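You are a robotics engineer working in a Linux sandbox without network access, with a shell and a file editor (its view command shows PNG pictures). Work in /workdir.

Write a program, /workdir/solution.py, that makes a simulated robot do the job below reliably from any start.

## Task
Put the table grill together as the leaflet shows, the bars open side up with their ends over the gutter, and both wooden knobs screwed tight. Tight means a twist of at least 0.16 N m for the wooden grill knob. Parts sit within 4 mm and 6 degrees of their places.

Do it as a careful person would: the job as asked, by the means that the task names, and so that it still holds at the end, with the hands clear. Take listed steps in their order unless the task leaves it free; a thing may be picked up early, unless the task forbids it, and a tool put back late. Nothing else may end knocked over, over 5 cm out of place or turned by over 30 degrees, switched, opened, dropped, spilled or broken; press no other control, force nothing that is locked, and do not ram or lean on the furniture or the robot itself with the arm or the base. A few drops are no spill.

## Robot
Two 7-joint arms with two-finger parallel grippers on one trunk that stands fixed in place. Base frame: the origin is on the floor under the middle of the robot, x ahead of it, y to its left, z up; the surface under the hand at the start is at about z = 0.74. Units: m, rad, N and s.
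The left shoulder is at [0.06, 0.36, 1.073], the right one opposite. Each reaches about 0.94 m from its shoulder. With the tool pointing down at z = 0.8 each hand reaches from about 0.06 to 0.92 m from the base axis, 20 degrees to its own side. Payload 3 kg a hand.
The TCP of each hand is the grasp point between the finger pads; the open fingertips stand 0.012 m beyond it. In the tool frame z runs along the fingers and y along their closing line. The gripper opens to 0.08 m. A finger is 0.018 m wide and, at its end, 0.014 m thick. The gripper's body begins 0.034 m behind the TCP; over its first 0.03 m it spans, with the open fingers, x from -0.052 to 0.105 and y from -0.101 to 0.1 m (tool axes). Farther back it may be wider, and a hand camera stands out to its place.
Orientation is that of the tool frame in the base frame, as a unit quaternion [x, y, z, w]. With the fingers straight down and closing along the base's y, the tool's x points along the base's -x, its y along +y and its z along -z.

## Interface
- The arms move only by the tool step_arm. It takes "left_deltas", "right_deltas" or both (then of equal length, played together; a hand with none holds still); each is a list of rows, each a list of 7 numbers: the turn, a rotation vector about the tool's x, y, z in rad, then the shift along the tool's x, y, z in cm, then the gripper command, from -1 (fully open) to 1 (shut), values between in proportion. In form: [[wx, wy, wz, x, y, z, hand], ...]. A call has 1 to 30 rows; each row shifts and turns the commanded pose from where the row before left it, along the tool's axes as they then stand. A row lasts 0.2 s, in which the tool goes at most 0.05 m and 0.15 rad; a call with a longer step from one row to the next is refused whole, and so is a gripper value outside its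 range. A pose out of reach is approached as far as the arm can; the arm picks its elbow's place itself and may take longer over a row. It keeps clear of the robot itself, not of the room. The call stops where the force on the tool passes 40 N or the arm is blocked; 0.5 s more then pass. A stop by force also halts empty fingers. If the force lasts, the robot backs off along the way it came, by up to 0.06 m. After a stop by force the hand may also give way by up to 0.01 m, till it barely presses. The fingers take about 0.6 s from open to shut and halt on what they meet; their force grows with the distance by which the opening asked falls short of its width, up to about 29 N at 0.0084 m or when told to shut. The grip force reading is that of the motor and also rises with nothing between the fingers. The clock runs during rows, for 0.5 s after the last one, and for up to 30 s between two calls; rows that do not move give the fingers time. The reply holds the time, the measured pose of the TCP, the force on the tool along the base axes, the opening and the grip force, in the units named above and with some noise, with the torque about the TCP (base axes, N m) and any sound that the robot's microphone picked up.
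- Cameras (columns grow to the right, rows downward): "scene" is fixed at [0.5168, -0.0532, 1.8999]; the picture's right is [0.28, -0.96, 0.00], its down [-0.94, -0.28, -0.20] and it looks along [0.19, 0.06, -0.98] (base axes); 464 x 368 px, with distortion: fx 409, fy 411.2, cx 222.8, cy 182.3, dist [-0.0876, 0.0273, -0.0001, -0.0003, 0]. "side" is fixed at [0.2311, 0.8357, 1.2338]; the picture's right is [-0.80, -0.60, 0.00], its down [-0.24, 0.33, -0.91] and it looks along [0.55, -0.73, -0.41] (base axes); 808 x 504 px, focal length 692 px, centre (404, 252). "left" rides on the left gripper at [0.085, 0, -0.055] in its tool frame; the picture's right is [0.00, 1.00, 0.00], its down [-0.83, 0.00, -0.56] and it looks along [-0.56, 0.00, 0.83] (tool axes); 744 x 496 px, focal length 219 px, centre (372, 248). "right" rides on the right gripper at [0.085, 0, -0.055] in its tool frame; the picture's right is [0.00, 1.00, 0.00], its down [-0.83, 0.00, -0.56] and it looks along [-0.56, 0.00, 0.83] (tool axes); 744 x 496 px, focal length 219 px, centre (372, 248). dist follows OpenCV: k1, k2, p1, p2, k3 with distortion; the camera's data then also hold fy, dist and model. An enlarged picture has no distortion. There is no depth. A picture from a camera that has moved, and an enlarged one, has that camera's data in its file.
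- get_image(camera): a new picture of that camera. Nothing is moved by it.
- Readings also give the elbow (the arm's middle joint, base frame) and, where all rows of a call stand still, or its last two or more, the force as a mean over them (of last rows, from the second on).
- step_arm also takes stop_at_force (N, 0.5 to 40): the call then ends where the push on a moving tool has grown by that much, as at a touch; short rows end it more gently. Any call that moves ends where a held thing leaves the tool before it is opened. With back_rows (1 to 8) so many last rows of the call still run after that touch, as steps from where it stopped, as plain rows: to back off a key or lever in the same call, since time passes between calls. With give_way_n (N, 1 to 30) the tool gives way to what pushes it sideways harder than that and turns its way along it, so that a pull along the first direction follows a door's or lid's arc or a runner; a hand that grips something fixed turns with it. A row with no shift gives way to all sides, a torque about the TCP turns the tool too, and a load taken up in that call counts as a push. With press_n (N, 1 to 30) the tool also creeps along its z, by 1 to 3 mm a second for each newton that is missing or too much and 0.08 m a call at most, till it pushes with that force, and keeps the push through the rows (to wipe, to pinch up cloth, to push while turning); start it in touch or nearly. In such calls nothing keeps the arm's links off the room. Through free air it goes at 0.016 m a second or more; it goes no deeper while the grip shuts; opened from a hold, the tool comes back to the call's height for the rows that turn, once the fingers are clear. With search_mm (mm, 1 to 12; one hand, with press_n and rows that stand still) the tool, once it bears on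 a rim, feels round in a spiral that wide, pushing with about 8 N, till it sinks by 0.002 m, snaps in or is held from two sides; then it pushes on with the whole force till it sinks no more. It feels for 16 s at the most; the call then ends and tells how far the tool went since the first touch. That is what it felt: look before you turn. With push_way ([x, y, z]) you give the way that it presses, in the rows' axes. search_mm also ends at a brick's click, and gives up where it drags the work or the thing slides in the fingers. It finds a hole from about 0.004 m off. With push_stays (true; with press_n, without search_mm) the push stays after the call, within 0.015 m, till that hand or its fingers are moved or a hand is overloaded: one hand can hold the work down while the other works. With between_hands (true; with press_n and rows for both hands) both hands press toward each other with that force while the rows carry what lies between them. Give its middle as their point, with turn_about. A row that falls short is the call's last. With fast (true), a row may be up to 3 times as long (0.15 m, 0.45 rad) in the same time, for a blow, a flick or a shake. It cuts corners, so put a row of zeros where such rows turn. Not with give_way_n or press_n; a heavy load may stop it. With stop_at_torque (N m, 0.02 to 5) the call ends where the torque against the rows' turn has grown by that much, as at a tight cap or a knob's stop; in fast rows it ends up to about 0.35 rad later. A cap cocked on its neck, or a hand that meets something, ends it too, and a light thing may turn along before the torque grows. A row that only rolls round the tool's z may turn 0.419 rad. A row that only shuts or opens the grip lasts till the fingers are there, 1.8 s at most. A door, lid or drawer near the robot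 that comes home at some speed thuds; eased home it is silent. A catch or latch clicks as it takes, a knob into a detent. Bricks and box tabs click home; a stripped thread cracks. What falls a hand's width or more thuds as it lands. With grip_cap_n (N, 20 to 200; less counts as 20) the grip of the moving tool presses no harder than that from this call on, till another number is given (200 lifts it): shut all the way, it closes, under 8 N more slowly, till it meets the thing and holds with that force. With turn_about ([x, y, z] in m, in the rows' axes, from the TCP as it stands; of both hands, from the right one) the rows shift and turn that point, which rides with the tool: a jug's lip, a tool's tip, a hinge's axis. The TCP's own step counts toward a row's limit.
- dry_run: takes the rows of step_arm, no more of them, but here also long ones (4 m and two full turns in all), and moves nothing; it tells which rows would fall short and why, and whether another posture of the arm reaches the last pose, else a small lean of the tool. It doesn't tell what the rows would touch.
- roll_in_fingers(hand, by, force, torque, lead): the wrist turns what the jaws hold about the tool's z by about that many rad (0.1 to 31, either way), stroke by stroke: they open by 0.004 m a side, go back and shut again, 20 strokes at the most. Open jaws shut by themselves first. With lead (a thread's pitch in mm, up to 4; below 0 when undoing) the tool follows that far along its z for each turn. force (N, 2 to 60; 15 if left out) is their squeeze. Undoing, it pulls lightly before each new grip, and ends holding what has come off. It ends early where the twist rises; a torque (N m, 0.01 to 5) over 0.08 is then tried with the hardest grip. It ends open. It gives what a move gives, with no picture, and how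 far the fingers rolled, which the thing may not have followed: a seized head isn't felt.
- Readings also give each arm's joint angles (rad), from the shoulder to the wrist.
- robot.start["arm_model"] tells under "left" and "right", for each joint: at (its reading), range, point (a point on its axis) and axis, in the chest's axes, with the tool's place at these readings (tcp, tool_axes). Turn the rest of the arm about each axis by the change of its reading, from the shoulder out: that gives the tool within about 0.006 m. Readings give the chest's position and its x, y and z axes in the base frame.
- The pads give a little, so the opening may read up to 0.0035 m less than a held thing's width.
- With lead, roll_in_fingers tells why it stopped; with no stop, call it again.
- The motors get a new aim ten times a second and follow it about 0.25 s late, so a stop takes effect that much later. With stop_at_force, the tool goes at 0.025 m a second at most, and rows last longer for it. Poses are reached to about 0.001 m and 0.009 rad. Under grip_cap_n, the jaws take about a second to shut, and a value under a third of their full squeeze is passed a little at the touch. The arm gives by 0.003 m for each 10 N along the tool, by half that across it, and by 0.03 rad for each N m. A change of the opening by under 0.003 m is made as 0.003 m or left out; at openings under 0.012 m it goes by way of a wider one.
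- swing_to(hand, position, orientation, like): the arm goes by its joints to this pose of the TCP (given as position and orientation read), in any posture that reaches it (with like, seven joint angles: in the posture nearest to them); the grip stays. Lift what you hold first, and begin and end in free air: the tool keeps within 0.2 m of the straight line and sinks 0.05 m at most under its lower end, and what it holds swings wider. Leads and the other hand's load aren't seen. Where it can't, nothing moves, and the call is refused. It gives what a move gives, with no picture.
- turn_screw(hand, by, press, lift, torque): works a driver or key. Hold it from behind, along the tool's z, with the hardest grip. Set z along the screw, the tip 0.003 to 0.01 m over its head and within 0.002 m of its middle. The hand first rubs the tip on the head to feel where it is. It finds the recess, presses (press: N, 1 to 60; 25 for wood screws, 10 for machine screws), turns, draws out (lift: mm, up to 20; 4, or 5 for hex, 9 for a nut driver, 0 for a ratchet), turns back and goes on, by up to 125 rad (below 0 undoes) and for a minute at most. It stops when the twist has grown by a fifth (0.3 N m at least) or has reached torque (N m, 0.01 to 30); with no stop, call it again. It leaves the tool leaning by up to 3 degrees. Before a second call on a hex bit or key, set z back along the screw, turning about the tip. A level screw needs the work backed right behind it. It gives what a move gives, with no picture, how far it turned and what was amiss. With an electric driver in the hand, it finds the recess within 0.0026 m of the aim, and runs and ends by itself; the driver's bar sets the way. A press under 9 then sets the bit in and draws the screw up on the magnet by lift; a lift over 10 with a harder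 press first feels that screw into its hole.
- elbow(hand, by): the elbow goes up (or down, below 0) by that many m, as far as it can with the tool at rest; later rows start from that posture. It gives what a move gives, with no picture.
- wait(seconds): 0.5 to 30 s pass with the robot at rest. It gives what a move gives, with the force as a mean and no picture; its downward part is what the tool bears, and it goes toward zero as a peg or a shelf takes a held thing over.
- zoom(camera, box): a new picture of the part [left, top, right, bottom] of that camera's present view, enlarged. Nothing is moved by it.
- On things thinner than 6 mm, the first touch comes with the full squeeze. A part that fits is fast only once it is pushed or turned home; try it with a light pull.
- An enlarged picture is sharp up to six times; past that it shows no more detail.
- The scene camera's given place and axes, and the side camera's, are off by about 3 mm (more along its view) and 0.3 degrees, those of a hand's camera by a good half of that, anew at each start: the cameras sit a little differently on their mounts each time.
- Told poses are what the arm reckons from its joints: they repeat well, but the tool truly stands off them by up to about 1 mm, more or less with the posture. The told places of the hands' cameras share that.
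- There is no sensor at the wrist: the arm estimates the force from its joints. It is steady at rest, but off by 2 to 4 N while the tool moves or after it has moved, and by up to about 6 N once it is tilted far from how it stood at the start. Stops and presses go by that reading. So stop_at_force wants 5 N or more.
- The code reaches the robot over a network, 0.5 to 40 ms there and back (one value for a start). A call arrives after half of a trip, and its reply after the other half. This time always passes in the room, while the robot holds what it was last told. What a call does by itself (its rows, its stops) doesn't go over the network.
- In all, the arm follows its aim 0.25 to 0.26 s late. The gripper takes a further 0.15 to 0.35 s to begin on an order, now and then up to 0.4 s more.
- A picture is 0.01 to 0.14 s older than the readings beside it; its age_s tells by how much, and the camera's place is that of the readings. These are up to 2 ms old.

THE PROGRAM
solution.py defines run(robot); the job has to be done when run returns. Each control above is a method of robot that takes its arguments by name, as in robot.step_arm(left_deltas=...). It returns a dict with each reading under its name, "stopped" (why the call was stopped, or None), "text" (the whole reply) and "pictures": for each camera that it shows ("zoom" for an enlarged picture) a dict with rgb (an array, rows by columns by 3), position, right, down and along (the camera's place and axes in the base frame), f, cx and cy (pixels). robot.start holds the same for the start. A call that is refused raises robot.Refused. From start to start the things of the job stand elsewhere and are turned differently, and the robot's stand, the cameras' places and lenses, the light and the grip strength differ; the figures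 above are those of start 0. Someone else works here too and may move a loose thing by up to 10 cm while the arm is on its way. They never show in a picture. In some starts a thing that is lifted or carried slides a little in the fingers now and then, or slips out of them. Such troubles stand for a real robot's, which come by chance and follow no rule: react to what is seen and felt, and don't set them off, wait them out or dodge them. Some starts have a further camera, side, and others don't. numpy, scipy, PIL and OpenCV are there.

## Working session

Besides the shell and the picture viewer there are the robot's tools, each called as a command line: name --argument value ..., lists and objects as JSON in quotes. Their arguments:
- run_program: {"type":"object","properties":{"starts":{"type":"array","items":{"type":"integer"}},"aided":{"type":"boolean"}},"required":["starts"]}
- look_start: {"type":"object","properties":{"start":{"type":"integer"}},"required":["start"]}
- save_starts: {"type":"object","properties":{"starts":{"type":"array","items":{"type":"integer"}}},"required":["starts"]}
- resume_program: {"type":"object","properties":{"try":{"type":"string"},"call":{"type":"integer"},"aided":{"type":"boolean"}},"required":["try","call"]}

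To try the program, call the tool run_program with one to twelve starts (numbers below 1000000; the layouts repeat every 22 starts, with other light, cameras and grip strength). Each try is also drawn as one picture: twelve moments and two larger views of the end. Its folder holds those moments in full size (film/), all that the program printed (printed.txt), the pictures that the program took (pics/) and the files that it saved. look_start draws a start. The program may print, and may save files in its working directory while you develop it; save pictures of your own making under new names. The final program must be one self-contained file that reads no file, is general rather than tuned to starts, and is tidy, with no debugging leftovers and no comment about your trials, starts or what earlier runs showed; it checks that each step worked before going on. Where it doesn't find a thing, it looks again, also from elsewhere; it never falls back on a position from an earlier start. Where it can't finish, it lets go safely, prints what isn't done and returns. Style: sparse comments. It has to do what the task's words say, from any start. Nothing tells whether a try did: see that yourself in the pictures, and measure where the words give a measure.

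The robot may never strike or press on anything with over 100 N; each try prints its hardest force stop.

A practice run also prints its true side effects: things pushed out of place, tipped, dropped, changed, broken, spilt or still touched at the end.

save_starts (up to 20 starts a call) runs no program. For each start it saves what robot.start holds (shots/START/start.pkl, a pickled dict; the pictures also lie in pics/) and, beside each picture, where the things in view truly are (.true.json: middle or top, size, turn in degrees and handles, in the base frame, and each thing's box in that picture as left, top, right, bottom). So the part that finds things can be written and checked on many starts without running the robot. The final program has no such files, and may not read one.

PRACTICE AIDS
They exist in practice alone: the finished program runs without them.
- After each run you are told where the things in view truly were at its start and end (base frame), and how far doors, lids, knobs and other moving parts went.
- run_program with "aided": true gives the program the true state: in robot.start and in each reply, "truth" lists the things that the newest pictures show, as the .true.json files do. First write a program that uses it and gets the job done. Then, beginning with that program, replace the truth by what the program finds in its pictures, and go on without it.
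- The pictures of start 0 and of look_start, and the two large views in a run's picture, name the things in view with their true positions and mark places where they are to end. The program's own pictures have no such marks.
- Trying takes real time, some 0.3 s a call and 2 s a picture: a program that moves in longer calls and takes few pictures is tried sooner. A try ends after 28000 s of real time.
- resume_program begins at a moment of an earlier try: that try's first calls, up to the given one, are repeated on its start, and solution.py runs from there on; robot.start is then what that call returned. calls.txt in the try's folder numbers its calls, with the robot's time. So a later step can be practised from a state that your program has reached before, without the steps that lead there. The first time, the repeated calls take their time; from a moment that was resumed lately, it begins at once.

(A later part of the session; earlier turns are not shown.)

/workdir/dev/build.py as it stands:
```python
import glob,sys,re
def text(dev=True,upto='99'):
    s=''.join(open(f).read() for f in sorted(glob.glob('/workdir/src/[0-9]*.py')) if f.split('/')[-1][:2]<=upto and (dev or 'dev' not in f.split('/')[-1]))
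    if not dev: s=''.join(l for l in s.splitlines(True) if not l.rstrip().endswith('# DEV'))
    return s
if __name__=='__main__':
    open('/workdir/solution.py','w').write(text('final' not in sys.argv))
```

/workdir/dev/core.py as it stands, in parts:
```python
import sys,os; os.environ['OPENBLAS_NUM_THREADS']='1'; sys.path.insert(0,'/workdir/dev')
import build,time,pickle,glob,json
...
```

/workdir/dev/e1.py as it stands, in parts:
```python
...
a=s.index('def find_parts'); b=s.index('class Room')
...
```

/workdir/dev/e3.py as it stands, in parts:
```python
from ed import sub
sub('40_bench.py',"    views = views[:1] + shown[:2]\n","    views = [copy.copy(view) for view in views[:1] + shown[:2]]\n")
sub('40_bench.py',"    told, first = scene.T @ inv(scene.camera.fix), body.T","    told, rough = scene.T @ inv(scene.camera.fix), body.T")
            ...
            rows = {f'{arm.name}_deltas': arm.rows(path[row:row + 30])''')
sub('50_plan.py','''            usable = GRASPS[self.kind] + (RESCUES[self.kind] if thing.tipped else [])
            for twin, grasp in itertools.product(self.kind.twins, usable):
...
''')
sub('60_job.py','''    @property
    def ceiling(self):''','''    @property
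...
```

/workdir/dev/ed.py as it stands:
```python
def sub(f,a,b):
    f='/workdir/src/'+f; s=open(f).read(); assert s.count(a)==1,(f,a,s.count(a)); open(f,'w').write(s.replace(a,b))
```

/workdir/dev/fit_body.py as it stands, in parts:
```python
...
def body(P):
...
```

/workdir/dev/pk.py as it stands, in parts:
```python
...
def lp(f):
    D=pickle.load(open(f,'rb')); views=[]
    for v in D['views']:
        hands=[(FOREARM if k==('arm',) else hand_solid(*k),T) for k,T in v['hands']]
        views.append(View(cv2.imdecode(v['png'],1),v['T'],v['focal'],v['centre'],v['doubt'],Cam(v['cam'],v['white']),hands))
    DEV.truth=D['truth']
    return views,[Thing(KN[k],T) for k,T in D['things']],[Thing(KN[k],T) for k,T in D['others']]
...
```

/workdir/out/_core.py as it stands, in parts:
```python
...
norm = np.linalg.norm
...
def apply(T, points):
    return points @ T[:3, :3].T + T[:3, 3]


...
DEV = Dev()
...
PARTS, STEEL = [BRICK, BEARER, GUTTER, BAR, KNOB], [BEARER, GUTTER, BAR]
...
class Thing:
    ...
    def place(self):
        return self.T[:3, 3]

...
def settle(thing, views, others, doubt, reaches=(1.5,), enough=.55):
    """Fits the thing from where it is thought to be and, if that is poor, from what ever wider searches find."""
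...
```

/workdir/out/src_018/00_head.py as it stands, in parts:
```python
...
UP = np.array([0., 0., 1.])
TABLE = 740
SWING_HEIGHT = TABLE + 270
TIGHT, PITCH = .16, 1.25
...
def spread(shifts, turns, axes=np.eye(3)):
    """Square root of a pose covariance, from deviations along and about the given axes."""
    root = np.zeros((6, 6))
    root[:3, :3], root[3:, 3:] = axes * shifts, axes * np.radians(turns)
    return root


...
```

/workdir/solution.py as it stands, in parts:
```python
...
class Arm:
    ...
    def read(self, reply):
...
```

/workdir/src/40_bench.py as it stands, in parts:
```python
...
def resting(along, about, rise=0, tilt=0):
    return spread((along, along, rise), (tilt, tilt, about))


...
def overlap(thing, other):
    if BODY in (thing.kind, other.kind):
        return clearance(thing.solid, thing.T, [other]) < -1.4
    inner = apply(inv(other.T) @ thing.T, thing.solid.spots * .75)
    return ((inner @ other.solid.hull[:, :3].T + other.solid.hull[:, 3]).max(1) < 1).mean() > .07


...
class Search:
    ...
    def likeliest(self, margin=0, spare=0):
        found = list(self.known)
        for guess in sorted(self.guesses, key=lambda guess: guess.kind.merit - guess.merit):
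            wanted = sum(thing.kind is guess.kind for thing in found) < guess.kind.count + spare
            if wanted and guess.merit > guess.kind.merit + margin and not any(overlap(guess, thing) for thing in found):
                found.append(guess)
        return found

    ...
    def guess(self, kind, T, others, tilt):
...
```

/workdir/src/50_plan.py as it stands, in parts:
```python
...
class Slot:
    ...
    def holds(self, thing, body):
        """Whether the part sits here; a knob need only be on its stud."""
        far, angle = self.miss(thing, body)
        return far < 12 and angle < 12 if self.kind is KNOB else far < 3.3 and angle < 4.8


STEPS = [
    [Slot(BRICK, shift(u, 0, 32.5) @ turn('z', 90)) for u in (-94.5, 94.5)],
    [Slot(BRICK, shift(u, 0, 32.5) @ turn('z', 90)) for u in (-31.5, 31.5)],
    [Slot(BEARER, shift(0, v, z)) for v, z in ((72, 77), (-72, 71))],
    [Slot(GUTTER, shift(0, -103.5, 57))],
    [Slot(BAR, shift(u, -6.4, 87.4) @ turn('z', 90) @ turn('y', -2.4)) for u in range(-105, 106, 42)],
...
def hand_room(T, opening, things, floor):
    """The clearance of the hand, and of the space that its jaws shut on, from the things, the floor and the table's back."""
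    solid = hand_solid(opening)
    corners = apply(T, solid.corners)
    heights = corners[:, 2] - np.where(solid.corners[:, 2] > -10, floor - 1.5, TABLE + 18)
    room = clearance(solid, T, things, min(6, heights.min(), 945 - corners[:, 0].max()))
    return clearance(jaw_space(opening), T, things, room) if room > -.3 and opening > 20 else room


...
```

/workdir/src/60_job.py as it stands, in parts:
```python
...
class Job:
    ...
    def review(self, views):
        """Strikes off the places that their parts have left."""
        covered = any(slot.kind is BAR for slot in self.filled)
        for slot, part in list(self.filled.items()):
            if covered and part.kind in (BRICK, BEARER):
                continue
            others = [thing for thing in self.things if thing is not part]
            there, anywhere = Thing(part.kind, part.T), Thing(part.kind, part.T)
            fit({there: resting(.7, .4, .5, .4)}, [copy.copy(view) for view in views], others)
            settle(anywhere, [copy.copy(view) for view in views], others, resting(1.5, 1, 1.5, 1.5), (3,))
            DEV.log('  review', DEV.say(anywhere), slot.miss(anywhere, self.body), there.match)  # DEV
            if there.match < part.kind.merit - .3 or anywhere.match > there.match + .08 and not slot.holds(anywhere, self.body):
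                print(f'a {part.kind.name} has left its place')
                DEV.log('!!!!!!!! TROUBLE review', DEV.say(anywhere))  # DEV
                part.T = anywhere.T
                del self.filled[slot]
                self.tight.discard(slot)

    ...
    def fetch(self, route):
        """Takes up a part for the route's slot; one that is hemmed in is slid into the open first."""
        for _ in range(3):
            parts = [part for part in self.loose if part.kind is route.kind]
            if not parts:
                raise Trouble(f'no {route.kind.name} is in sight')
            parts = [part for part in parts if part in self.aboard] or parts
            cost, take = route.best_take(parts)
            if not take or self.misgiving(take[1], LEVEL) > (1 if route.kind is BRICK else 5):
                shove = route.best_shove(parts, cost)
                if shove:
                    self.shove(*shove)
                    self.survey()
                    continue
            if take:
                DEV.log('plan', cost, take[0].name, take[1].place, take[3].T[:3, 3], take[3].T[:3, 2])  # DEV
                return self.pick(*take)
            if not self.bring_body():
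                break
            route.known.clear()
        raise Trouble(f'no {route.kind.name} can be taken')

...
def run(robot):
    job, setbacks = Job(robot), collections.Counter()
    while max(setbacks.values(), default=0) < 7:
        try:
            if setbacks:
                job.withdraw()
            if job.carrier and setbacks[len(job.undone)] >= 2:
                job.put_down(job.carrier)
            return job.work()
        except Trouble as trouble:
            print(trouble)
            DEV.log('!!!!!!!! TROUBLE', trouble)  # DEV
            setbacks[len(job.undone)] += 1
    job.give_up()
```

```bash
cd /workdir/dev; cat > /tmp/e.py <<'E'
import sys; sys.path.insert(0,'/workdir/dev')
from ed import sub
sub('00_head.py',"TABLE = 740\n","TABLE, TABLE_BACK = 740, 945\n")
sub('50_plan.py',"945 - corners","TABLE_BACK - corners")
sub('40_bench.py',"""            if wanted and guess.merit > guess.kind.merit + margin and not any(overlap(guess, thing) for thing in found):
""","""            likely = guess.merit > guess.kind.merit + margin and guess.place[0] < TABLE_BACK
            if wanted and likely and not any(overlap(guess, thing) for thing in found):
""")
sub('60_job.py',"""            settle(anywhere, [copy.copy(view) for view in views], others, resting(1.5, 1, 1.5, 1.5), (3,))
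""","""            settle(anywhere, [copy.copy(view) for view in views], others, resting(1.5, 1, 1.5, 1.5), (3,))
            if part.kind in STEEL and anywhere.match < part.kind.merit - .08:
                lengthwise = spread((12, 1, 1), (1.5, 1, .7), part.T[:3, :3])
                settle(anywhere, [copy.copy(view) for view in views], others, lengthwise, (1.5, 3))
""")
sub('60_job.py',"default=0) < 7","default=0) < 9")
E
cat ed.py; python3 /tmp/e.py
cat > t_rev.py <<'E'
from pk import *
DEV.quiet=True; DEV.log=lambda *a: '-v' in sys.argv and print('   ',*map(DEV.fmt,a))
for f in [a for a in sys.argv[1:] if a[0]!='-']:
    V,T,O=lp(f); t0=time.time()
    job=Job.__new__(Job); job.rig=type('R',(),{'arms':[]})(); job.body=T[0]; job.parts=T[1:]; job.filled={}; job.tight=set()
    for step in STEPS:
        for slot in step:
            for t in T[1:]:
                if t.kind is slot.kind and slot.holds(t,T[0]): job.filled[slot]=t
    n=len(job.filled)
    if n<7: continue
    for v in V: v.doubt=spread(.2,.03)
    job.review([V[0]]+V[-2:])
    print(f[8:],n,len(job.filled),'%.0fs'%(time.time()-t0),flush=True)
E
python3 t_rev.py -v ../runs/021_start12/d125_survey.pkl ../runs/021_start12/d334_survey.pkl
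```

```text
def sub(f,a,b):
    f='/workdir/src/'+f; s=open(f).read(); assert s.count(a)==1,(f,a,s.count(a)); open(f,'w').write(s.replace(a,b))
      review gutter [558.16 -63.99 797.  ] yaw 89.9 pitch 0.1 roll 1.4 m 0.51 err[ 0.16  0.01 -0.  ] 0 (1.06 1.31) 0.50
      review bar [672.03 -43.18 828.3 ] yaw -0.1 pitch 2.1 roll 0.4 m 0.50 err[-0.97 -0.18 -0.7 ] 2 (17.67 0.29) 0.21
a bar has left its place
    !!!!!!!! TROUBLE review bar [672.03 -43.18 828.3 ] yaw -0.1 pitch 2.1 roll 0.4 m 0.50 err[-0.97 -0.18 -0.7 ] 2
      review bar [673.77 -85.21 828.21] yaw -0.2 pitch 2.1 roll 1.4 m 0.49 err[-0.23 -0.21 -0.79] 2 (19.49 0.76) 0.27
a bar has left its place
    !!!!!!!! TROUBLE review bar [673.77 -85.21 828.21] yaw -0.2 pitch 2.1 roll 1.4 m 0.49 err[-0.23 -0.21 -0.79] 2
      review bar [ 674.81 -126.96  828.27] yaw -0.0 pitch 2.3 roll 1.4 m 0.46 err[-0.19  0.04 -0.73] 2 (20.63 0.75) 0.27
a bar has left its place
    !!!!!!!! TROUBLE review bar [ 674.81 -126.96  828.27] yaw -0.0 pitch 2.3 roll 1.4 m 0.46 err[-0.19  0.04 -0.73] 2
      review bar [ 676.86 -169.62  828.93] yaw -0.4 pitch 2.3 roll 2.5 m 0.52 err[-1.14 -0.62 -0.07] 2 (22.84 1.29) 0.28
a bar has left its place
    !!!!!!!! TROUBLE review bar [ 676.86 -169.62  828.93] yaw -0.4 pitch 2.3 roll 2.5 m 0.52 err[-1.14 -0.62 -0.07] 2
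021_start12/d125_survey.pkl 11 7 5s
      review gutter [557.86 -64.   796.7 ] yaw 89.8 pitch 0.2 roll 1.5 m 0.45 err[-0.14  0.   -0.3 ] 0 (1.11 1.44) 0.46
      review bar [655.01  39.95 827.44] yaw -0.2 pitch 2.1 roll -0.1 m 0.58 err[ 0.01 -0.05 -0.56] 2 (1.36 0.26) 0.57
      review bar [655.62  -1.92 827.61] yaw -0.2 pitch 2.1 roll -0.7 m 0.55 err[-0.38  0.08 -0.39] 2 (1.78 0.47) 0.55
      review bar [672.24 -43.7  828.41] yaw -0.2 pitch 2.1 roll 1.4 m 0.48 err[ 0.24 -0.7  -0.59] 2 (18.14 0.71) 0.23
a bar has left its place
    !!!!!!!! TROUBLE review bar [672.24 -43.7  828.41] yaw -0.2 pitch 2.1 roll 1.4 m 0.48 err[ 0.24 -0.7  -0.59] 2
      review bar [673.24 -85.77 828.46] yaw -0.2 pitch 2.2 roll 1.3 m 0.48 err[-0.76 -0.77 -0.54] 2 (19.32 0.65) 0.25
a bar has left its place
    !!!!!!!! TROUBLE review bar [673.24 -85.77 828.46] yaw -0.2 pitch 2.2 roll 1.3 m 0.48 err[-0.76 -0.77 -0.54] 2
      review bar [ 674.67 -127.6   828.58] yaw -0.3 pitch 2.0 roll 1.1 m 0.52 err[-0.33 -0.6  -0.42] 2 (20.94 0.60) 0.26
a bar has left its place
    !!!!!!!! TROUBLE review bar [ 674.67 -127.6   828.58] yaw -0.3 pitch 2.0 roll 1.1 m 0.52 err[-0.33 -0.6  -0.42] 2
      review bar [ 676.37 -169.55  828.14] yaw -0.3 pitch 2.4 roll 3.5 m 0.50 err[-0.63  0.45 -0.86] 2 (22.79 1.70) 0.23
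a bar has left its place
    !!!!!!!! TROUBLE review bar [ 676.37 -169.55  828.14] yaw -0.3 pitch 2.4 roll 3.5 m 0.50 err[-0.63  0.45 -0.86] 2
      review knob [661.25 109.52 828.37] yaw -112.6 pitch 89.4 roll 22.3 m 0.62 err[ 0.25 -0.48  0.37] 1 (0.77 0.57) 0.62
      review knob [ 659.68 -237.02  827.55] yaw 103.3 pitch 89.1 roll 166.5 m 0.60 err[-0.32 -1.02 -0.45] 1 (0.39 1.00) 0.56
021_start12/d334_survey.pkl 15 11 6s
```

```bash
cd /workdir/dev; cat > /tmp/e.py <<'E'
import sys; sys.path.insert(0,'/workdir/dev')
from ed import sub
sub('60_job.py',"""            parts = [part for part in parts if part in self.aboard] or parts
""","""            place = apply(self.body.T, route.slot.T[:3, 3])
            parts = sorted(set(parts) & set(self.aboard), key=lambda part: norm(part.place - place))[:1] or parts
""")
E
python3 /tmp/e.py; ls ../runs/01[68]_*/d*_survey.pkl ../runs/020*/d*_survey.pkl | wc -l; timeout 550 python3 t_rev.py ../runs/01[68]_*/d*_survey.pkl ../runs/020*/d*_survey.pkl
```

```text
60
016_start0/d438_survey.pkl 13 13 3s
016_start0/d472_survey.pkl 13 13 3s
016_start13/d389_survey.pkl 13 13 3s
018_start12/d383_survey.pkl 11 11 2s
018_start12/d451_survey.pkl 12 12 3s
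018_start12/d479_survey.pkl 12 12 3s
018_start12/d526_survey.pkl 12 12 3s
018_start12/d554_survey.pkl 12 12 3s
018_start12/d601_survey.pkl 12 12 3s
018_start12/d629_survey.pkl 12 12 3s
018_start14/d593_survey.pkl 15 15 4s
018_start24/d342_survey.pkl 8 8 1s
018_start24/d417_survey.pkl 10 10 2s
018_start24/d466_survey.pkl 9 9 1s
018_start24/d602_survey.pkl 9 9 2s
018_start24/d719_survey.pkl 9 9 2s
018_start24/d855_survey.pkl 9 9 2s
018_start24/d971_survey.pkl 9 9 2s
018_start26/d394_survey.pkl 13 13 3s
018_start26/d433_survey.pkl 13 13 3s
018_start26/d555_survey.pkl 15 15 3s
018_start30/d616_survey.pkl 15 15 4s
018_start32/d490_survey.pkl 15 15 4s
018_start7/d385_survey.pkl 13 13 3s
018_start7/d529_survey.pkl 15 15 4s
020_start24/d030_survey.pkl 8 8 1s
020_start24/d161_survey.pkl 12 12 3s
020_start24/d199_survey.pkl 12 12 3s
020_start24/d353_survey.pkl 15 15 4s
```

```bash
cd /workdir/dev && python3 build.py && python3 -c "import ast;ast.parse(open('/workdir/solution.py').read())" && rm -rf ../out/src_022 && cp -r ../src ../out/src_022; df -h /workdir | tail -1; cat stat.py
```

```text
/dev/vda        252G  8.1G   74G  10% /
import sys,re,glob,numpy as np,collections
D=collections.defaultdict(list)
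for f in sum([glob.glob(f'/workdir/runs/{a}*/log.txt') for a in sys.argv[1:]],[]):
    kind=None
    for l in open(f):
        m=re.search(r'== fill (\w+)',l)
        if m: kind=m[1]
        m=re.search(r'\]\s+(seen|held|left|survey)?\s*(\w+) \[.*? m ([\d.]+) (?:err\[(.*?)\])?',l)
        if m:
            D[(m[1] or '',m[2],'m')].append(float(m[3]))
            if m[4]: D[(m[1] or '',m[2],'err')].append(np.linalg.norm(np.array(m[4].split(),float)))
        m=re.search(r'miss \(([\d.]+) ([\d.]+)\)',l)
        if m: D[('miss',kind,'mm')].append(float(m[1])); D[('miss',kind,'deg')].append(float(m[2]))
        m=re.search(r'slid \[(.*?)\]',l)
        if m and 'held' in l: v=np.array(m[1].split(),float); D[('slid',kind,'mm')].append(np.linalg.norm(v[:3])); D[('slid',kind,'deg')].append(np.linalg.norm(v[3:]))
        m=re.search(r'shut ([\d.]+)',l)
        if m: D[('shut',kind,'')].append(float(m[1]))
for k in sorted(D,key=str): print(' '.join(map(str,k)).ljust(22),len(D[k]),np.percentile(D[k],[0,5,50,95,100]).round(2))
```

run_program --starts '[33,41,43,40,38,39,42,23,27,31,34,25]' --aided true

```text
start 33: the program ran to its end; ended at 393 s after 307 calls; force stops 5, the hardest at 46 N; side effects: none; picture: runs/022_start33/film.png
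truly, at the start (base frame, m): table grill body middle [0.74, -0.181, 0.781], turned -1.0 degrees; grill bar middle [0.763, 0.344, 0.766], turned -84.0 degrees; grill bar middle [0.767, 0.306, 0.766], turned -84.0 degrees; grill bar middle [0.772, 0.268, 0.766], turned -84.0 degrees; grill bar middle [0.776, 0.231, 0.766], turned -84.0 degrees; grill bar middle [0.78, 0.193, 0.766], turned -84.0 degrees; grill bar middle [0.784, 0.155, 0.766], turned -84.0 degrees; notched bearer middle [0.75, -0.356, 0.766], turned 1.0 degrees; notched bearer middle [0.751, -0.393, 0.766], turned 1.0 degrees; grease gutter middle [0.752, -0.441, 0.762], turned 1.0 degrees; fire brick middle [0.681, -0.497, 0.763], turned -89.0 degrees; fire brick middle [0.683, -0.561, 0.763], turned -89.0 degrees; fire brick middle [0.825, -0.493, 0.763], turned -89.0 degrees; fire brick middle [0.827, -0.557, 0.763], turned -89.0 degrees; wooden grill knob middle [0.623, 0.235, 0.767], turned 137.0 degrees; wooden grill knob middle [0.627, 0.183, 0.777], turned -174.0 degrees
truly, at the end (base frame, m): table grill body middle [0.74, -0.181, 0.781], turned -1.0 degrees; grill bar middle [0.763, 0.344, 0.766], turned -84.0 degrees; grill bar middle [0.767, 0.306, 0.766], turned -84.0 degrees; grill bar middle [0.772, 0.268, 0.766], turned -84.0 degrees; grill bar middle [0.776, 0.231, 0.766], turned -84.0 degrees; grill bar middle [0.78, 0.193, 0.766], turned -84.0 degrees; grill bar middle [0.784, 0.155, 0.766], turned -84.0 degrees; notched bearer middle [0.75, -0.356, 0.766], turned 1.0 degrees; notched bearer middle [0.751, -0.393, 0.766], turned 1.0 degrees; grease gutter middle [0.752, -0.441, 0.762], turned 1.0 degrees; fire brick middle [0.681, -0.497, 0.763], turned -89.0 degrees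; fire brick middle [0.683, -0.561, 0.763], turned -89.0 degrees; fire brick middle [0.825, -0.493, 0.763], turned -89.0 degrees; fire brick middle [0.827, -0.557, 0.763], turned -89.0 degrees; wooden grill knob middle [0.623, 0.235, 0.767], turned 137.0 degrees; wooden grill knob middle [0.627, 0.183, 0.777], turned -174.0 degrees
stopped in row 7 (left hand): the force on the tool passed its limit at 40 N (the readings are from after the stop); the commanded pose is now the measured one
a hand did not get to its place
stopped in row 8 (left hand): the force on the tool passed its limit at 43 N (the readings are from after the stop) (hand on the other arm); the commanded pose is now the measured one
stopped in row 8 (right hand): the force on the tool passed its limit at 46 N (the readings are from after the stop) (hand on the other arm); the commanded pose is now the measured one
a hand did not get to its place
stopped in row 8 (right hand): the force on the tool passed its limit at 41 N (the readings are from after the stop) (hand on the other arm); the commanded pose is now the measured one
stopped in row 7 (left hand): the force on the tool passed its limit at 40 N (the readings are from after the stop) (hand on the other arm); the commanded pose is now the measured one
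a hand did not get to its place
a hand did not get to its place
Not done: 4 x brick, 2 x bearer, 1 x gutter, 6 x bar, 2 x knob

start 41: the program ran to its end; ended at 1111 s after 595 calls; force stops 0; side effects: none; picture: runs/022_start41/film.png
truly, at the start (base frame, m): table grill body middle [0.737, 0.088, 0.781], turned -93.0 degrees; grill bar middle [0.795, 0.53, 0.766], turned -90.0 degrees; grill bar middle [0.795, 0.492, 0.766], turned -90.0 degrees; grill bar middle [0.795, 0.454, 0.766], turned -90.0 degrees; grill bar middle [0.795, 0.416, 0.766], turned -90.0 degrees; grill bar middle [0.795, 0.378, 0.766], turned -90.0 degrees; grill bar middle [0.795, 0.34, 0.766], turned -90.0 degrees; notched bearer middle [0.747, -0.155, 0.766], turned -2.0 degrees; notched bearer middle [0.745, -0.192, 0.766], turned -2.0 degrees; grease gutter middle [0.744, -0.24, 0.762], turned -2.0 degrees; fire brick middle [0.67, -0.291, 0.763], turned -92.0 degrees; fire brick middle [0.667, -0.355, 0.763], turned -92.0 degrees; fire brick middle [0.814, -0.296, 0.763], turned -92.0 degrees; fire brick middle [0.811, -0.36, 0.763], turned -92.0 degrees; wooden grill knob middle [0.562, 0.473, 0.756], turned 110.0 degrees; wooden grill knob middle [0.65, 0.365, 0.767], turned 115.0 degrees
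truly, at the end (base frame, m): table grill body middle [0.614, 0.07, 0.781], turned -91.0 degrees; grill bar middle [0.63, 0.133, 0.828], turned -91.0 degrees; grill bar middle [0.626, 0.175, 0.828], turned -91.0 degrees; grill bar middle [0.625, 0.091, 0.828], turned 89.0 degrees; grill bar middle [0.624, 0.049, 0.828], turned 89.0 degrees; grill bar middle [0.625, 0.007, 0.828], turned 89.0 degrees; grill bar middle [0.624, -0.035, 0.828], turned -91.0 degrees; notched bearer middle [0.559, 0.071, 0.811], turned 89.0 degrees; notched bearer middle [0.703, 0.069, 0.817], turned 89.0 degrees; grease gutter middle [0.528, 0.071, 0.797], turned 89.0 degrees; fire brick middle [0.63, -0.025, 0.772], turned -91.0 degrees; fire brick middle [0.631, 0.037, 0.772], turned -91.0 degrees; fire brick middle [0.632, 0.166, 0.772], turned -91.0 degrees; fire brick middle [0.631, 0.101, 0.772], turned -91.0 degrees; wooden grill knob middle [0.634, 0.243, 0.828], turned 1.0 degrees; wooden grill knob middle [0.63, -0.103, 0.828], turned -179.0 degrees
the bar has not settled in its place
the bar does not go in

start 43: the program ran to its end; ended at 1129 s after 536 calls; force stops 0; side effects: none; picture: runs/022_start43/film.png
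truly, at the start (base frame, m): table grill body middle [0.746, -0.063, 0.781], turned -42.0 degrees; grill bar middle [0.813, 0.389, 0.766], turned -86.0 degrees; grill bar middle [0.816, 0.352, 0.766], turned -86.0 degrees; grill bar middle [0.819, 0.314, 0.766], turned -86.0 degrees; grill bar middle [0.822, 0.276, 0.766], turned -86.0 degrees; grill bar middle [0.825, 0.238, 0.766], turned -86.0 degrees; grill bar middle [0.828, 0.2, 0.766], turned -86.0 degrees; notched bearer middle [0.8, -0.305, 0.766], turned 0.0 degrees; notched bearer middle [0.8, -0.342, 0.766], turned 0.0 degrees; grease gutter middle [0.8, -0.39, 0.762], turned 0.0 degrees; fire brick middle [0.728, -0.444, 0.763], turned -90.0 degrees; fire brick middle [0.728, -0.508, 0.763], turned -90.0 degrees; fire brick middle [0.872, -0.444, 0.763], turned -90.0 degrees; fire brick middle [0.872, -0.508, 0.763], turned -90.0 degrees; wooden grill knob middle [0.635, 0.288, 0.767], turned -171.0 degrees; wooden grill knob middle [0.65, 0.18, 0.767], turned 178.0 degrees
truly, at the end (base frame, m): table grill body middle [0.652, -0.049, 0.781], turned -90.0 degrees; grill bar middle [0.664, 0.055, 0.828], turned -90.0 degrees; grill bar middle [0.664, 0.013, 0.828], turned 90.0 degrees; grill bar middle [0.664, -0.029, 0.828], turned 90.0 degrees; grill bar middle [0.664, -0.071, 0.828], turned 90.0 degrees; grill bar middle [0.664, -0.113, 0.828], turned 90.0 degrees; grill bar middle [0.664, -0.154, 0.828], turned -90.0 degrees; notched bearer middle [0.597, -0.05, 0.811], turned 90.0 degrees; notched bearer middle [0.741, -0.049, 0.817], turned 90.0 degrees; grease gutter middle [0.567, -0.049, 0.797], turned 90.0 degrees; fire brick middle [0.669, -0.145, 0.772], turned -90.0 degrees;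 fire brick middle [0.669, -0.082, 0.772], turned -90.0 degrees; fire brick middle [0.67, 0.047, 0.772], turned -90.0 degrees; fire brick middle [0.67, -0.017, 0.772], turned -90.0 degrees; wooden grill knob middle [0.67, -0.222, 0.828], turned 149.0 degrees; wooden grill knob middle [0.669, 0.124, 0.828], turned -36.0 degrees
there is no room to take the knob so

start 40: the program ran to its end; ended at 1255 s after 641 calls; force stops 0; side effects: grill knob on the floor; picture: runs/022_start40/film.png
truly, at the start (base frame, m): table grill body middle [0.771, -0.019, 0.781], turned -93.0 degrees; grill bar middle [0.866, 0.431, 0.766], turned -95.0 degrees; grill bar middle [0.863, 0.393, 0.766], turned -95.0 degrees; grill bar middle [0.86, 0.355, 0.766], turned -95.0 degrees; grill bar middle [0.857, 0.317, 0.766], turned -95.0 degrees; grill bar middle [0.854, 0.279, 0.766], turned -95.0 degrees; grill bar middle [0.85, 0.241, 0.766], turned -95.0 degrees; notched bearer middle [0.8, -0.255, 0.766], turned 0.0 degrees; notched bearer middle [0.8, -0.292, 0.766], turned 0.0 degrees; grease gutter middle [0.8, -0.34, 0.762], turned 0.0 degrees; fire brick middle [0.728, -0.394, 0.763], turned -90.0 degrees; fire brick middle [0.728, -0.458, 0.763], turned -90.0 degrees; fire brick middle [0.872, -0.394, 0.763], turned -90.0 degrees; fire brick middle [0.872, -0.458, 0.763], turned -90.0 degrees; wooden grill knob middle [0.696, 0.418, 0.767], turned -19.0 degrees; wooden grill knob middle [0.665, 0.264, 0.767], turned 37.0 degrees
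truly, at the end (base frame, m): table grill body middle [0.665, -0.02, 0.781], turned -90.0 degrees; grill bar middle [0.676, 0.084, 0.828], turned -90.0 degrees; grill bar middle [0.677, 0.042, 0.828], turned 90.0 degrees; grill bar middle [0.677, 0.0, 0.828], turned 90.0 degrees; grill bar middle [0.676, -0.042, 0.828], turned 90.0 degrees; grill bar middle [0.677, -0.084, 0.828], turned 90.0 degrees; grill bar middle [0.676, -0.126, 0.828], turned -90.0 degrees; notched bearer middle [0.755, -0.021, 0.817], turned 90.0 degrees; notched bearer middle [0.61, -0.021, 0.811], turned 90.0 degrees; grease gutter middle [0.579, -0.019, 0.797], turned 90.0 degrees; fire brick middle [0.682, -0.116, 0.772], turned -90.0 degrees; fire brick middle [0.682, -0.053, 0.772], turned -90.0 degrees; fire brick middle [0.683, 0.076, 0.772], turned -90.0 degrees; fire brick middle [0.682, 0.012, 0.772], turned -90.0 degrees; wooden grill knob middle [0.682, -0.193, 0.828], turned -162.0 degrees; wooden grill knob middle [1.008, 0.059, 0.016], turned -127.0 degrees
the knob is not where it was
no knob is in sight
no knob is in sight
no knob is in sight
no knob is in sight
no knob is in sight
no knob is in sight
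no knob is in sight
no knob is in sight
Not done: 1 x knob

start 38: the program ran to its end; ended at 1367 s after 701 calls; force stops 0; side effects: none; picture: runs/022_start38/film.png
truly, at the start (base frame, m): table grill body middle [0.712, -0.117, 0.781], turned -92.0 degrees; grill bar middle [0.805, 0.342, 0.766], turned -89.0 degrees; grill bar middle [0.806, 0.304, 0.766], turned -89.0 degrees; grill bar middle [0.806, 0.266, 0.766], turned -89.0 degrees; grill bar middle [0.807, 0.228, 0.766], turned -89.0 degrees; grill bar middle [0.808, 0.19, 0.766], turned -89.0 degrees; grill bar middle [0.808, 0.152, 0.766], turned -89.0 degrees; notched bearer middle [0.75, -0.355, 0.766], turned 0.0 degrees; notched bearer middle [0.75, -0.392, 0.766], turned 0.0 degrees; grease gutter middle [0.75, -0.44, 0.762], turned 0.0 degrees; fire brick middle [0.678, -0.494, 0.763], turned -90.0 degrees; fire brick middle [0.678, -0.558, 0.763], turned -90.0 degrees; fire brick middle [0.896, -0.263, 0.752], turned -161.0 degrees; fire brick middle [0.822, -0.558, 0.763], turned -90.0 degrees; wooden grill knob middle [0.546, 0.222, 0.756], turned 48.0 degrees; wooden grill knob middle [0.631, 0.137, 0.767], turned 61.0 degrees
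truly, at the end (base frame, m): table grill body middle [0.604, -0.101, 0.781], turned -90.0 degrees; grill bar middle [0.614, -0.039, 0.828], turned -90.0 degrees; grill bar middle [0.617, 0.003, 0.828], turned -90.0 degrees; grill bar middle [0.615, -0.081, 0.828], turned 90.0 degrees; grill bar middle [0.615, -0.123, 0.828], turned 90.0 degrees; grill bar middle [0.614, -0.165, 0.828], turned 90.0 degrees; grill bar middle [0.615, -0.207, 0.828], turned -90.0 degrees; notched bearer middle [0.694, -0.102, 0.817], turned 90.0 degrees; notched bearer middle [0.55, -0.102, 0.811], turned 90.0 degrees; grease gutter middle [0.519, -0.101, 0.797], turned 90.0 degrees; fire brick middle [0.621, -0.196, 0.772], turned -91.0 degrees; fire brick middle [0.621, -0.008, 0.772], turned -90.0 degrees; fire brick middle [0.621, -0.071, 0.772], turned -90.0 degrees; fire brick middle [0.621, -0.133, 0.772], turned -90.0 degrees; wooden grill knob middle [0.621, -0.274, 0.828], turned 134.0 degrees; wooden grill knob middle [0.622, 0.072, 0.828], turned 166.0 degrees
there is no room to take the brick so
there is no room to take the knob so
there is no room to take the knob so

start 39: the program ran to its end; ended at 1148 s after 561 calls; force stops 0; side effects: none; picture: runs/022_start39/film.png
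truly, at the start (base frame, m): table grill body middle [0.733, -0.007, 0.781], turned -93.0 degrees; grill bar middle [0.845, 0.43, 0.766], turned -90.0 degrees; grill bar middle [0.845, 0.392, 0.766], turned -90.0 degrees; grill bar middle [0.845, 0.354, 0.766], turned -90.0 degrees; grill bar middle [0.845, 0.316, 0.766], turned -90.0 degrees; grill bar middle [0.845, 0.278, 0.766], turned -90.0 degrees; grill bar middle [0.845, 0.24, 0.766], turned -90.0 degrees; notched bearer middle [0.8, -0.255, 0.766], turned 0.0 degrees; notched bearer middle [0.8, -0.292, 0.766], turned 0.0 degrees; grease gutter middle [0.8, -0.34, 0.762], turned 0.0 degrees; fire brick middle [0.728, -0.394, 0.763], turned -90.0 degrees; fire brick middle [0.641, -0.457, 0.762], turned -86.0 degrees; fire brick middle [0.872, -0.394, 0.763], turned -90.0 degrees; fire brick middle [0.872, -0.458, 0.763], turned -90.0 degrees; wooden grill knob middle [0.685, 0.361, 0.767], turned 23.0 degrees; wooden grill knob middle [0.691, 0.25, 0.767], turned -53.0 degrees
truly, at the end (base frame, m): table grill body middle [0.665, -0.02, 0.781], turned -90.0 degrees; grill bar middle [0.676, 0.043, 0.828], turned -90.0 degrees; grill bar middle [0.675, 0.085, 0.828], turned -90.0 degrees; grill bar middle [0.677, 0.001, 0.828], turned 90.0 degrees; grill bar middle [0.677, -0.041, 0.828], turned 90.0 degrees; grill bar middle [0.677, -0.083, 0.828], turned 90.0 degrees; grill bar middle [0.675, -0.125, 0.828], turned -90.0 degrees; notched bearer middle [0.61, -0.02, 0.811], turned 90.0 degrees; notched bearer middle [0.754, -0.02, 0.817], turned 90.0 degrees; grease gutter middle [0.577, -0.02, 0.797], turned 90.0 degrees; fire brick middle [0.682, 0.076, 0.772], turned -90.0 degrees; fire brick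 middle [0.682, -0.053, 0.772], turned -90.0 degrees; fire brick middle [0.681, -0.116, 0.772], turned -90.0 degrees; fire brick middle [0.682, 0.01, 0.772], turned -90.0 degrees; wooden grill knob middle [0.683, 0.153, 0.828], turned 107.0 degrees; wooden grill knob middle [0.682, -0.193, 0.828], turned -125.0 degrees
there is no room to take the brick so

start 42: the program ran to its end; ended at 1349 s after 678 calls; force stops 0; side effects: none; picture: runs/022_start42/film.png
truly, at the start (base frame, m): table grill body middle [0.735, -0.054, 0.781], turned -85.0 degrees; grill bar middle [0.795, 0.38, 0.766], turned -90.0 degrees; grill bar middle [0.795, 0.342, 0.766], turned -90.0 degrees; grill bar middle [0.568, 0.315, 0.748], turned 4.0 degrees; grill bar middle [0.795, 0.266, 0.766], turned -90.0 degrees; grill bar middle [0.795, 0.228, 0.766], turned -90.0 degrees; grill bar middle [0.795, 0.19, 0.766], turned -90.0 degrees; notched bearer middle [0.742, -0.312, 0.766], turned 0.0 degrees; notched bearer middle [0.742, -0.349, 0.766], turned 0.0 degrees; grease gutter middle [0.852, -0.38, 0.762], turned -179.0 degrees; fire brick middle [0.67, -0.451, 0.763], turned -90.0 degrees; fire brick middle [0.67, -0.515, 0.763], turned -90.0 degrees; fire brick middle [0.814, -0.451, 0.763], turned -90.0 degrees; fire brick middle [0.814, -0.515, 0.763], turned -90.0 degrees; wooden grill knob middle [0.657, 0.311, 0.767], turned -30.0 degrees; wooden grill knob middle [0.645, 0.196, 0.767], turned 6.0 degrees
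truly, at the end (base frame, m): table grill body middle [0.624, -0.051, 0.781], turned -90.0 degrees; grill bar middle [0.635, -0.031, 0.828], turned -90.0 degrees; grill bar middle [0.635, 0.011, 0.828], turned -90.0 degrees; grill bar middle [0.634, 0.053, 0.828], turned 90.0 degrees; grill bar middle [0.636, -0.115, 0.828], turned -90.0 degrees; grill bar middle [0.633, -0.073, 0.828], turned -90.0 degrees; grill bar middle [0.635, -0.157, 0.828], turned -90.0 degrees; notched bearer middle [0.568, -0.052, 0.811], turned 90.0 degrees; notched bearer middle [0.712, -0.051, 0.817], turned 90.0 degrees; grease gutter middle [0.538, -0.051, 0.797], turned -90.0 degrees; fire brick middle [0.64, -0.147, 0.772], turned -90.0 degrees; fire brick middle [0.641, -0.084, 0.772], turned -90.0 degrees; fire brick middle [0.641, 0.045, 0.772], turned -90.0 degrees; fire brick middle [0.641, -0.02, 0.772], turned -90.0 degrees; wooden grill knob middle [0.641, -0.224, 0.828], turned -130.0 degrees; wooden grill knob middle [0.641, 0.122, 0.828], turned 63.0 degrees
stopped in row 3 (left hand): the held thing left the tool; the commanded pose is now the measured one
there is no room to take the knob so
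the knob is not in the fingers as it should be

start 23: the program ran to its end; ended at 1004 s after 488 calls; force stops 0; side effects: none; picture: runs/022_start23/film.png
truly, at the start (base frame, m): table grill body middle [0.746, 0.074, 0.781], turned -159.0 degrees; grill bar middle [0.852, 0.493, 0.766], turned -89.0 degrees; grill bar middle [0.853, 0.455, 0.766], turned -89.0 degrees; grill bar middle [0.854, 0.417, 0.766], turned -89.0 degrees; grill bar middle [0.855, 0.379, 0.766], turned -89.0 degrees; grill bar middle [0.855, 0.341, 0.766], turned -89.0 degrees; grill bar middle [0.856, 0.303, 0.766], turned -89.0 degrees; notched bearer middle [0.8, -0.205, 0.766], turned 0.0 degrees; notched bearer middle [0.8, -0.242, 0.766], turned 0.0 degrees; grease gutter middle [0.8, -0.29, 0.762], turned 0.0 degrees; fire brick middle [0.728, -0.344, 0.763], turned -90.0 degrees; fire brick middle [0.728, -0.408, 0.763], turned -90.0 degrees; fire brick middle [0.872, -0.344, 0.763], turned -90.0 degrees; fire brick middle [0.872, -0.408, 0.763], turned -90.0 degrees; wooden grill knob middle [0.66, 0.456, 0.767], turned 132.0 degrees; wooden grill knob middle [0.702, 0.344, 0.777], turned -179.0 degrees
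truly, at the end (base frame, m): table grill body middle [0.653, 0.019, 0.781], turned -90.0 degrees; grill bar middle [0.665, 0.123, 0.828], turned -90.0 degrees; grill bar middle [0.666, 0.081, 0.828], turned 90.0 degrees; grill bar middle [0.665, 0.039, 0.828], turned 90.0 degrees; grill bar middle [0.666, -0.003, 0.828], turned 90.0 degrees; grill bar middle [0.666, -0.045, 0.828], turned 90.0 degrees; grill bar middle [0.664, -0.087, 0.828], turned -90.0 degrees; notched bearer middle [0.599, 0.018, 0.811], turned 90.0 degrees; notched bearer middle [0.743, 0.018, 0.817], turned 90.0 degrees; grease gutter middle [0.567, 0.02, 0.797], turned 90.0 degrees; fire brick middle [0.671, -0.075, 0.772], turned -90.0 degrees; fire brick middle [0.671, -0.012, 0.772], turned -90.0 degrees; fire brick middle [0.67, 0.112, 0.772], turned -90.0 degrees; fire brick middle [0.672, 0.051, 0.772], turned -90.0 degrees; wooden grill knob middle [0.672, 0.192, 0.828], turned 49.0 degrees; wooden grill knob middle [0.67, -0.154, 0.828], turned 138.0 degrees

start 27: the program ran to its end; ended at 1038 s after 505 calls; force stops 0; side effects: none; picture: runs/022_start27/film.png
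truly, at the start (base frame, m): table grill body middle [0.701, -0.061, 0.781], turned -82.0 degrees; grill bar middle [0.795, 0.38, 0.766], turned -90.0 degrees; grill bar middle [0.795, 0.342, 0.766], turned -90.0 degrees; grill bar middle [0.795, 0.304, 0.766], turned -90.0 degrees; grill bar middle [0.795, 0.266, 0.766], turned -90.0 degrees; grill bar middle [0.795, 0.228, 0.766], turned -90.0 degrees; grill bar middle [0.795, 0.19, 0.766], turned -90.0 degrees; notched bearer middle [0.75, -0.305, 0.766], turned 0.0 degrees; notched bearer middle [0.75, -0.342, 0.766], turned 0.0 degrees; grease gutter middle [0.75, -0.39, 0.762], turned 0.0 degrees; fire brick middle [0.678, -0.444, 0.763], turned -90.0 degrees; fire brick middle [0.678, -0.508, 0.763], turned -90.0 degrees; fire brick middle [0.822, -0.444, 0.763], turned -90.0 degrees; fire brick middle [0.822, -0.508, 0.763], turned -90.0 degrees; wooden grill knob middle [0.566, 0.329, 0.756], turned 3.0 degrees; wooden grill knob middle [0.647, 0.203, 0.767], turned -40.0 degrees
truly, at the end (base frame, m): table grill body middle [0.625, -0.05, 0.781], turned -90.0 degrees; grill bar middle [0.634, 0.012, 0.828], turned -89.0 degrees; grill bar middle [0.635, 0.054, 0.828], turned -89.0 degrees; grill bar middle [0.637, -0.03, 0.828], turned 91.0 degrees; grill bar middle [0.635, -0.072, 0.828], turned 91.0 degrees; grill bar middle [0.636, -0.114, 0.828], turned 91.0 degrees; grill bar middle [0.635, -0.155, 0.828], turned -89.0 degrees; notched bearer middle [0.57, -0.051, 0.811], turned 90.0 degrees; notched bearer middle [0.714, -0.05, 0.817], turned 90.0 degrees; grease gutter middle [0.54, -0.051, 0.797], turned 90.0 degrees; fire brick middle [0.642, -0.146, 0.772], turned -90.0 degrees; fire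 brick middle [0.642, -0.083, 0.772], turned -90.0 degrees; fire brick middle [0.641, 0.046, 0.772], turned -90.0 degrees; fire brick middle [0.642, -0.019, 0.772], turned -89.0 degrees; wooden grill knob middle [0.641, 0.123, 0.828], turned 125.0 degrees; wooden grill knob middle [0.643, -0.223, 0.828], turned -134.0 degrees
the knob is not where it was

start 31: the program ran to its end; ended at 1178 s after 598 calls; force stops 0; side effects: none; picture: runs/022_start31/film.png
truly, at the start (base frame, m): table grill body middle [0.727, 0.004, 0.781], turned 178.0 degrees; grill bar middle [0.805, 0.436, 0.766], turned -86.0 degrees; grill bar middle [0.808, 0.398, 0.766], turned -86.0 degrees; grill bar middle [0.811, 0.36, 0.766], turned -86.0 degrees; grill bar middle [0.813, 0.322, 0.766], turned -86.0 degrees; grill bar middle [0.816, 0.284, 0.766], turned -86.0 degrees; grill bar middle [0.819, 0.246, 0.766], turned -86.0 degrees; notched bearer middle [0.75, -0.255, 0.766], turned 0.0 degrees; notched bearer middle [0.75, -0.292, 0.766], turned 0.0 degrees; grease gutter middle [0.75, -0.34, 0.762], turned 0.0 degrees; fire brick middle [0.678, -0.394, 0.763], turned -90.0 degrees; fire brick middle [0.678, -0.458, 0.763], turned -90.0 degrees; fire brick middle [0.822, -0.394, 0.763], turned -90.0 degrees; fire brick middle [0.822, -0.458, 0.763], turned -90.0 degrees; wooden grill knob middle [0.59, 0.358, 0.756], turned 61.0 degrees; wooden grill knob middle [0.625, 0.287, 0.767], turned -179.0 degrees
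truly, at the end (base frame, m): table grill body middle [0.642, -0.01, 0.781], turned -90.0 degrees; grill bar middle [0.654, 0.052, 0.828], turned -90.0 degrees; grill bar middle [0.654, 0.094, 0.828], turned -90.0 degrees; grill bar middle [0.653, 0.01, 0.828], turned 90.0 degrees; grill bar middle [0.653, -0.032, 0.828], turned 90.0 degrees; grill bar middle [0.653, -0.074, 0.828], turned 90.0 degrees; grill bar middle [0.652, -0.115, 0.828], turned -90.0 degrees; notched bearer middle [0.588, -0.01, 0.811], turned 90.0 degrees; notched bearer middle [0.732, -0.011, 0.817], turned 90.0 degrees; grease gutter middle [0.557, -0.01, 0.797], turned 90.0 degrees; fire brick middle [0.659, -0.105, 0.772], turned -90.0 degrees; fire brick middle [0.659, -0.043, 0.772], turned -90.0 degrees; fire brick middle [0.66, 0.085, 0.772], turned -90.0 degrees; fire brick middle [0.66, 0.021, 0.772], turned -90.0 degrees; wooden grill knob middle [0.659, -0.183, 0.828], turned -65.0 degrees; wooden grill knob middle [0.66, 0.163, 0.828], turned -90.0 degrees
stopped in row 5 (right hand): the held thing left the tool; the commanded pose is now the measured one
the knob is not where it was

start 34: the program ran to its end; ended at 1188 s after 596 calls; force stops 0; side effects: none; picture: runs/022_start34/film.png
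truly, at the start (base frame, m): table grill body middle [0.738, 0.041, 0.781], turned -1.0 degrees; grill bar middle [0.796, 0.442, 0.766], turned -102.0 degrees; grill bar middle [0.788, 0.404, 0.766], turned -102.0 degrees; grill bar middle [0.78, 0.367, 0.766], turned -102.0 degrees; grill bar middle [0.772, 0.33, 0.766], turned -102.0 degrees; grill bar middle [0.764, 0.293, 0.766], turned -102.0 degrees; grill bar middle [0.756, 0.256, 0.766], turned -102.0 degrees; notched bearer middle [0.726, -0.257, 0.766], turned 0.0 degrees; notched bearer middle [0.726, -0.294, 0.766], turned 0.0 degrees; grease gutter middle [0.727, -0.342, 0.762], turned 0.0 degrees; fire brick middle [0.655, -0.396, 0.763], turned -90.0 degrees; fire brick middle [0.655, -0.46, 0.763], turned -90.0 degrees; fire brick middle [0.799, -0.396, 0.763], turned -90.0 degrees; fire brick middle [0.799, -0.46, 0.763], turned -90.0 degrees; wooden grill knob middle [0.581, 0.439, 0.76], turned 108.0 degrees; wooden grill knob middle [0.608, 0.18, 0.756], turned 92.0 degrees
truly, at the end (base frame, m): table grill body middle [0.643, -0.039, 0.781], turned -89.0 degrees; grill bar middle [0.653, 0.023, 0.828], turned -89.0 degrees; grill bar middle [0.652, 0.065, 0.828], turned -89.0 degrees; grill bar middle [0.654, -0.019, 0.828], turned 91.0 degrees; grill bar middle [0.653, -0.061, 0.828], turned 91.0 degrees; grill bar middle [0.654, -0.103, 0.828], turned 91.0 degrees; grill bar middle [0.654, -0.145, 0.828], turned -89.0 degrees; notched bearer middle [0.732, -0.039, 0.817], turned 91.0 degrees; notched bearer middle [0.588, -0.041, 0.811], turned 91.0 degrees; grease gutter middle [0.557, -0.041, 0.797], turned 91.0 degrees; fire brick middle [0.661, -0.133, 0.772], turned -89.0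 degrees; fire brick middle [0.66, -0.072, 0.772], turned -89.0 degrees; fire brick middle [0.658, 0.056, 0.772], turned -89.0 degrees; fire brick middle [0.659, -0.008, 0.772], turned -89.0 degrees; wooden grill knob middle [0.662, -0.212, 0.828], turned 37.0 degrees; wooden grill knob middle [0.658, 0.134, 0.828], turned 36.0 degrees
stopped in row 5 (left hand): the held thing left the tool; the commanded pose is now the measured one

start 25: the program ran to its end; ended at 1138 s after 550 calls; force stops 0; side effects: none; picture: runs/022_start25/film.png
truly, at the start (base frame, m): table grill body middle [0.719, -0.138, 0.781], turned -3.0 degrees; grill bar middle [0.806, 0.388, 0.766], turned -86.0 degrees; grill bar middle [0.808, 0.35, 0.766], turned -86.0 degrees; grill bar middle [0.811, 0.312, 0.766], turned -86.0 degrees; grill bar middle [0.814, 0.275, 0.766], turned -86.0 degrees; grill bar middle [0.817, 0.237, 0.766], turned -86.0 degrees; grill bar middle [0.819, 0.199, 0.766], turned -86.0 degrees; notched bearer middle [0.75, -0.305, 0.766], turned 0.0 degrees; notched bearer middle [0.75, -0.342, 0.766], turned 0.0 degrees; grease gutter middle [0.75, -0.39, 0.762], turned 0.0 degrees; fire brick middle [0.678, -0.444, 0.763], turned -90.0 degrees; fire brick middle [0.678, -0.508, 0.763], turned -90.0 degrees; fire brick middle [0.822, -0.444, 0.763], turned -90.0 degrees; fire brick middle [0.822, -0.508, 0.763], turned -90.0 degrees; wooden grill knob middle [0.623, 0.32, 0.767], turned 49.0 degrees; wooden grill knob middle [0.625, 0.24, 0.767], turned -61.0 degrees
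truly, at the end (base frame, m): table grill body middle [0.632, -0.03, 0.781], turned -89.0 degrees; grill bar middle [0.641, 0.074, 0.828], turned -89.0 degrees; grill bar middle [0.641, 0.032, 0.828], turned 91.0 degrees; grill bar middle [0.643, -0.01, 0.828], turned 91.0 degrees; grill bar middle [0.643, -0.052, 0.828], turned 91.0 degrees; grill bar middle [0.644, -0.094, 0.828], turned 91.0 degrees; grill bar middle [0.646, -0.136, 0.828], turned -89.0 degrees; notched bearer middle [0.721, -0.029, 0.817], turned 91.0 degrees; notched bearer middle [0.577, -0.032, 0.811], turned 91.0 degrees; grease gutter middle [0.546, -0.031, 0.797], turned 91.0 degrees; fire brick middle [0.651, -0.126, 0.772], turned -89.0 degrees; fire brick middle [0.65, -0.062, 0.772], turned -89.0 degrees; fire brick middle [0.648, 0.063, 0.772], turned -89.0 degrees; fire brick middle [0.649, 0.002, 0.772], turned -89.0 degrees; wooden grill knob middle [0.647, 0.143, 0.828], turned 67.0 degrees; wooden grill knob middle [0.652, -0.203, 0.828], turned 156.0 degrees
there is no room to take the knob so
```

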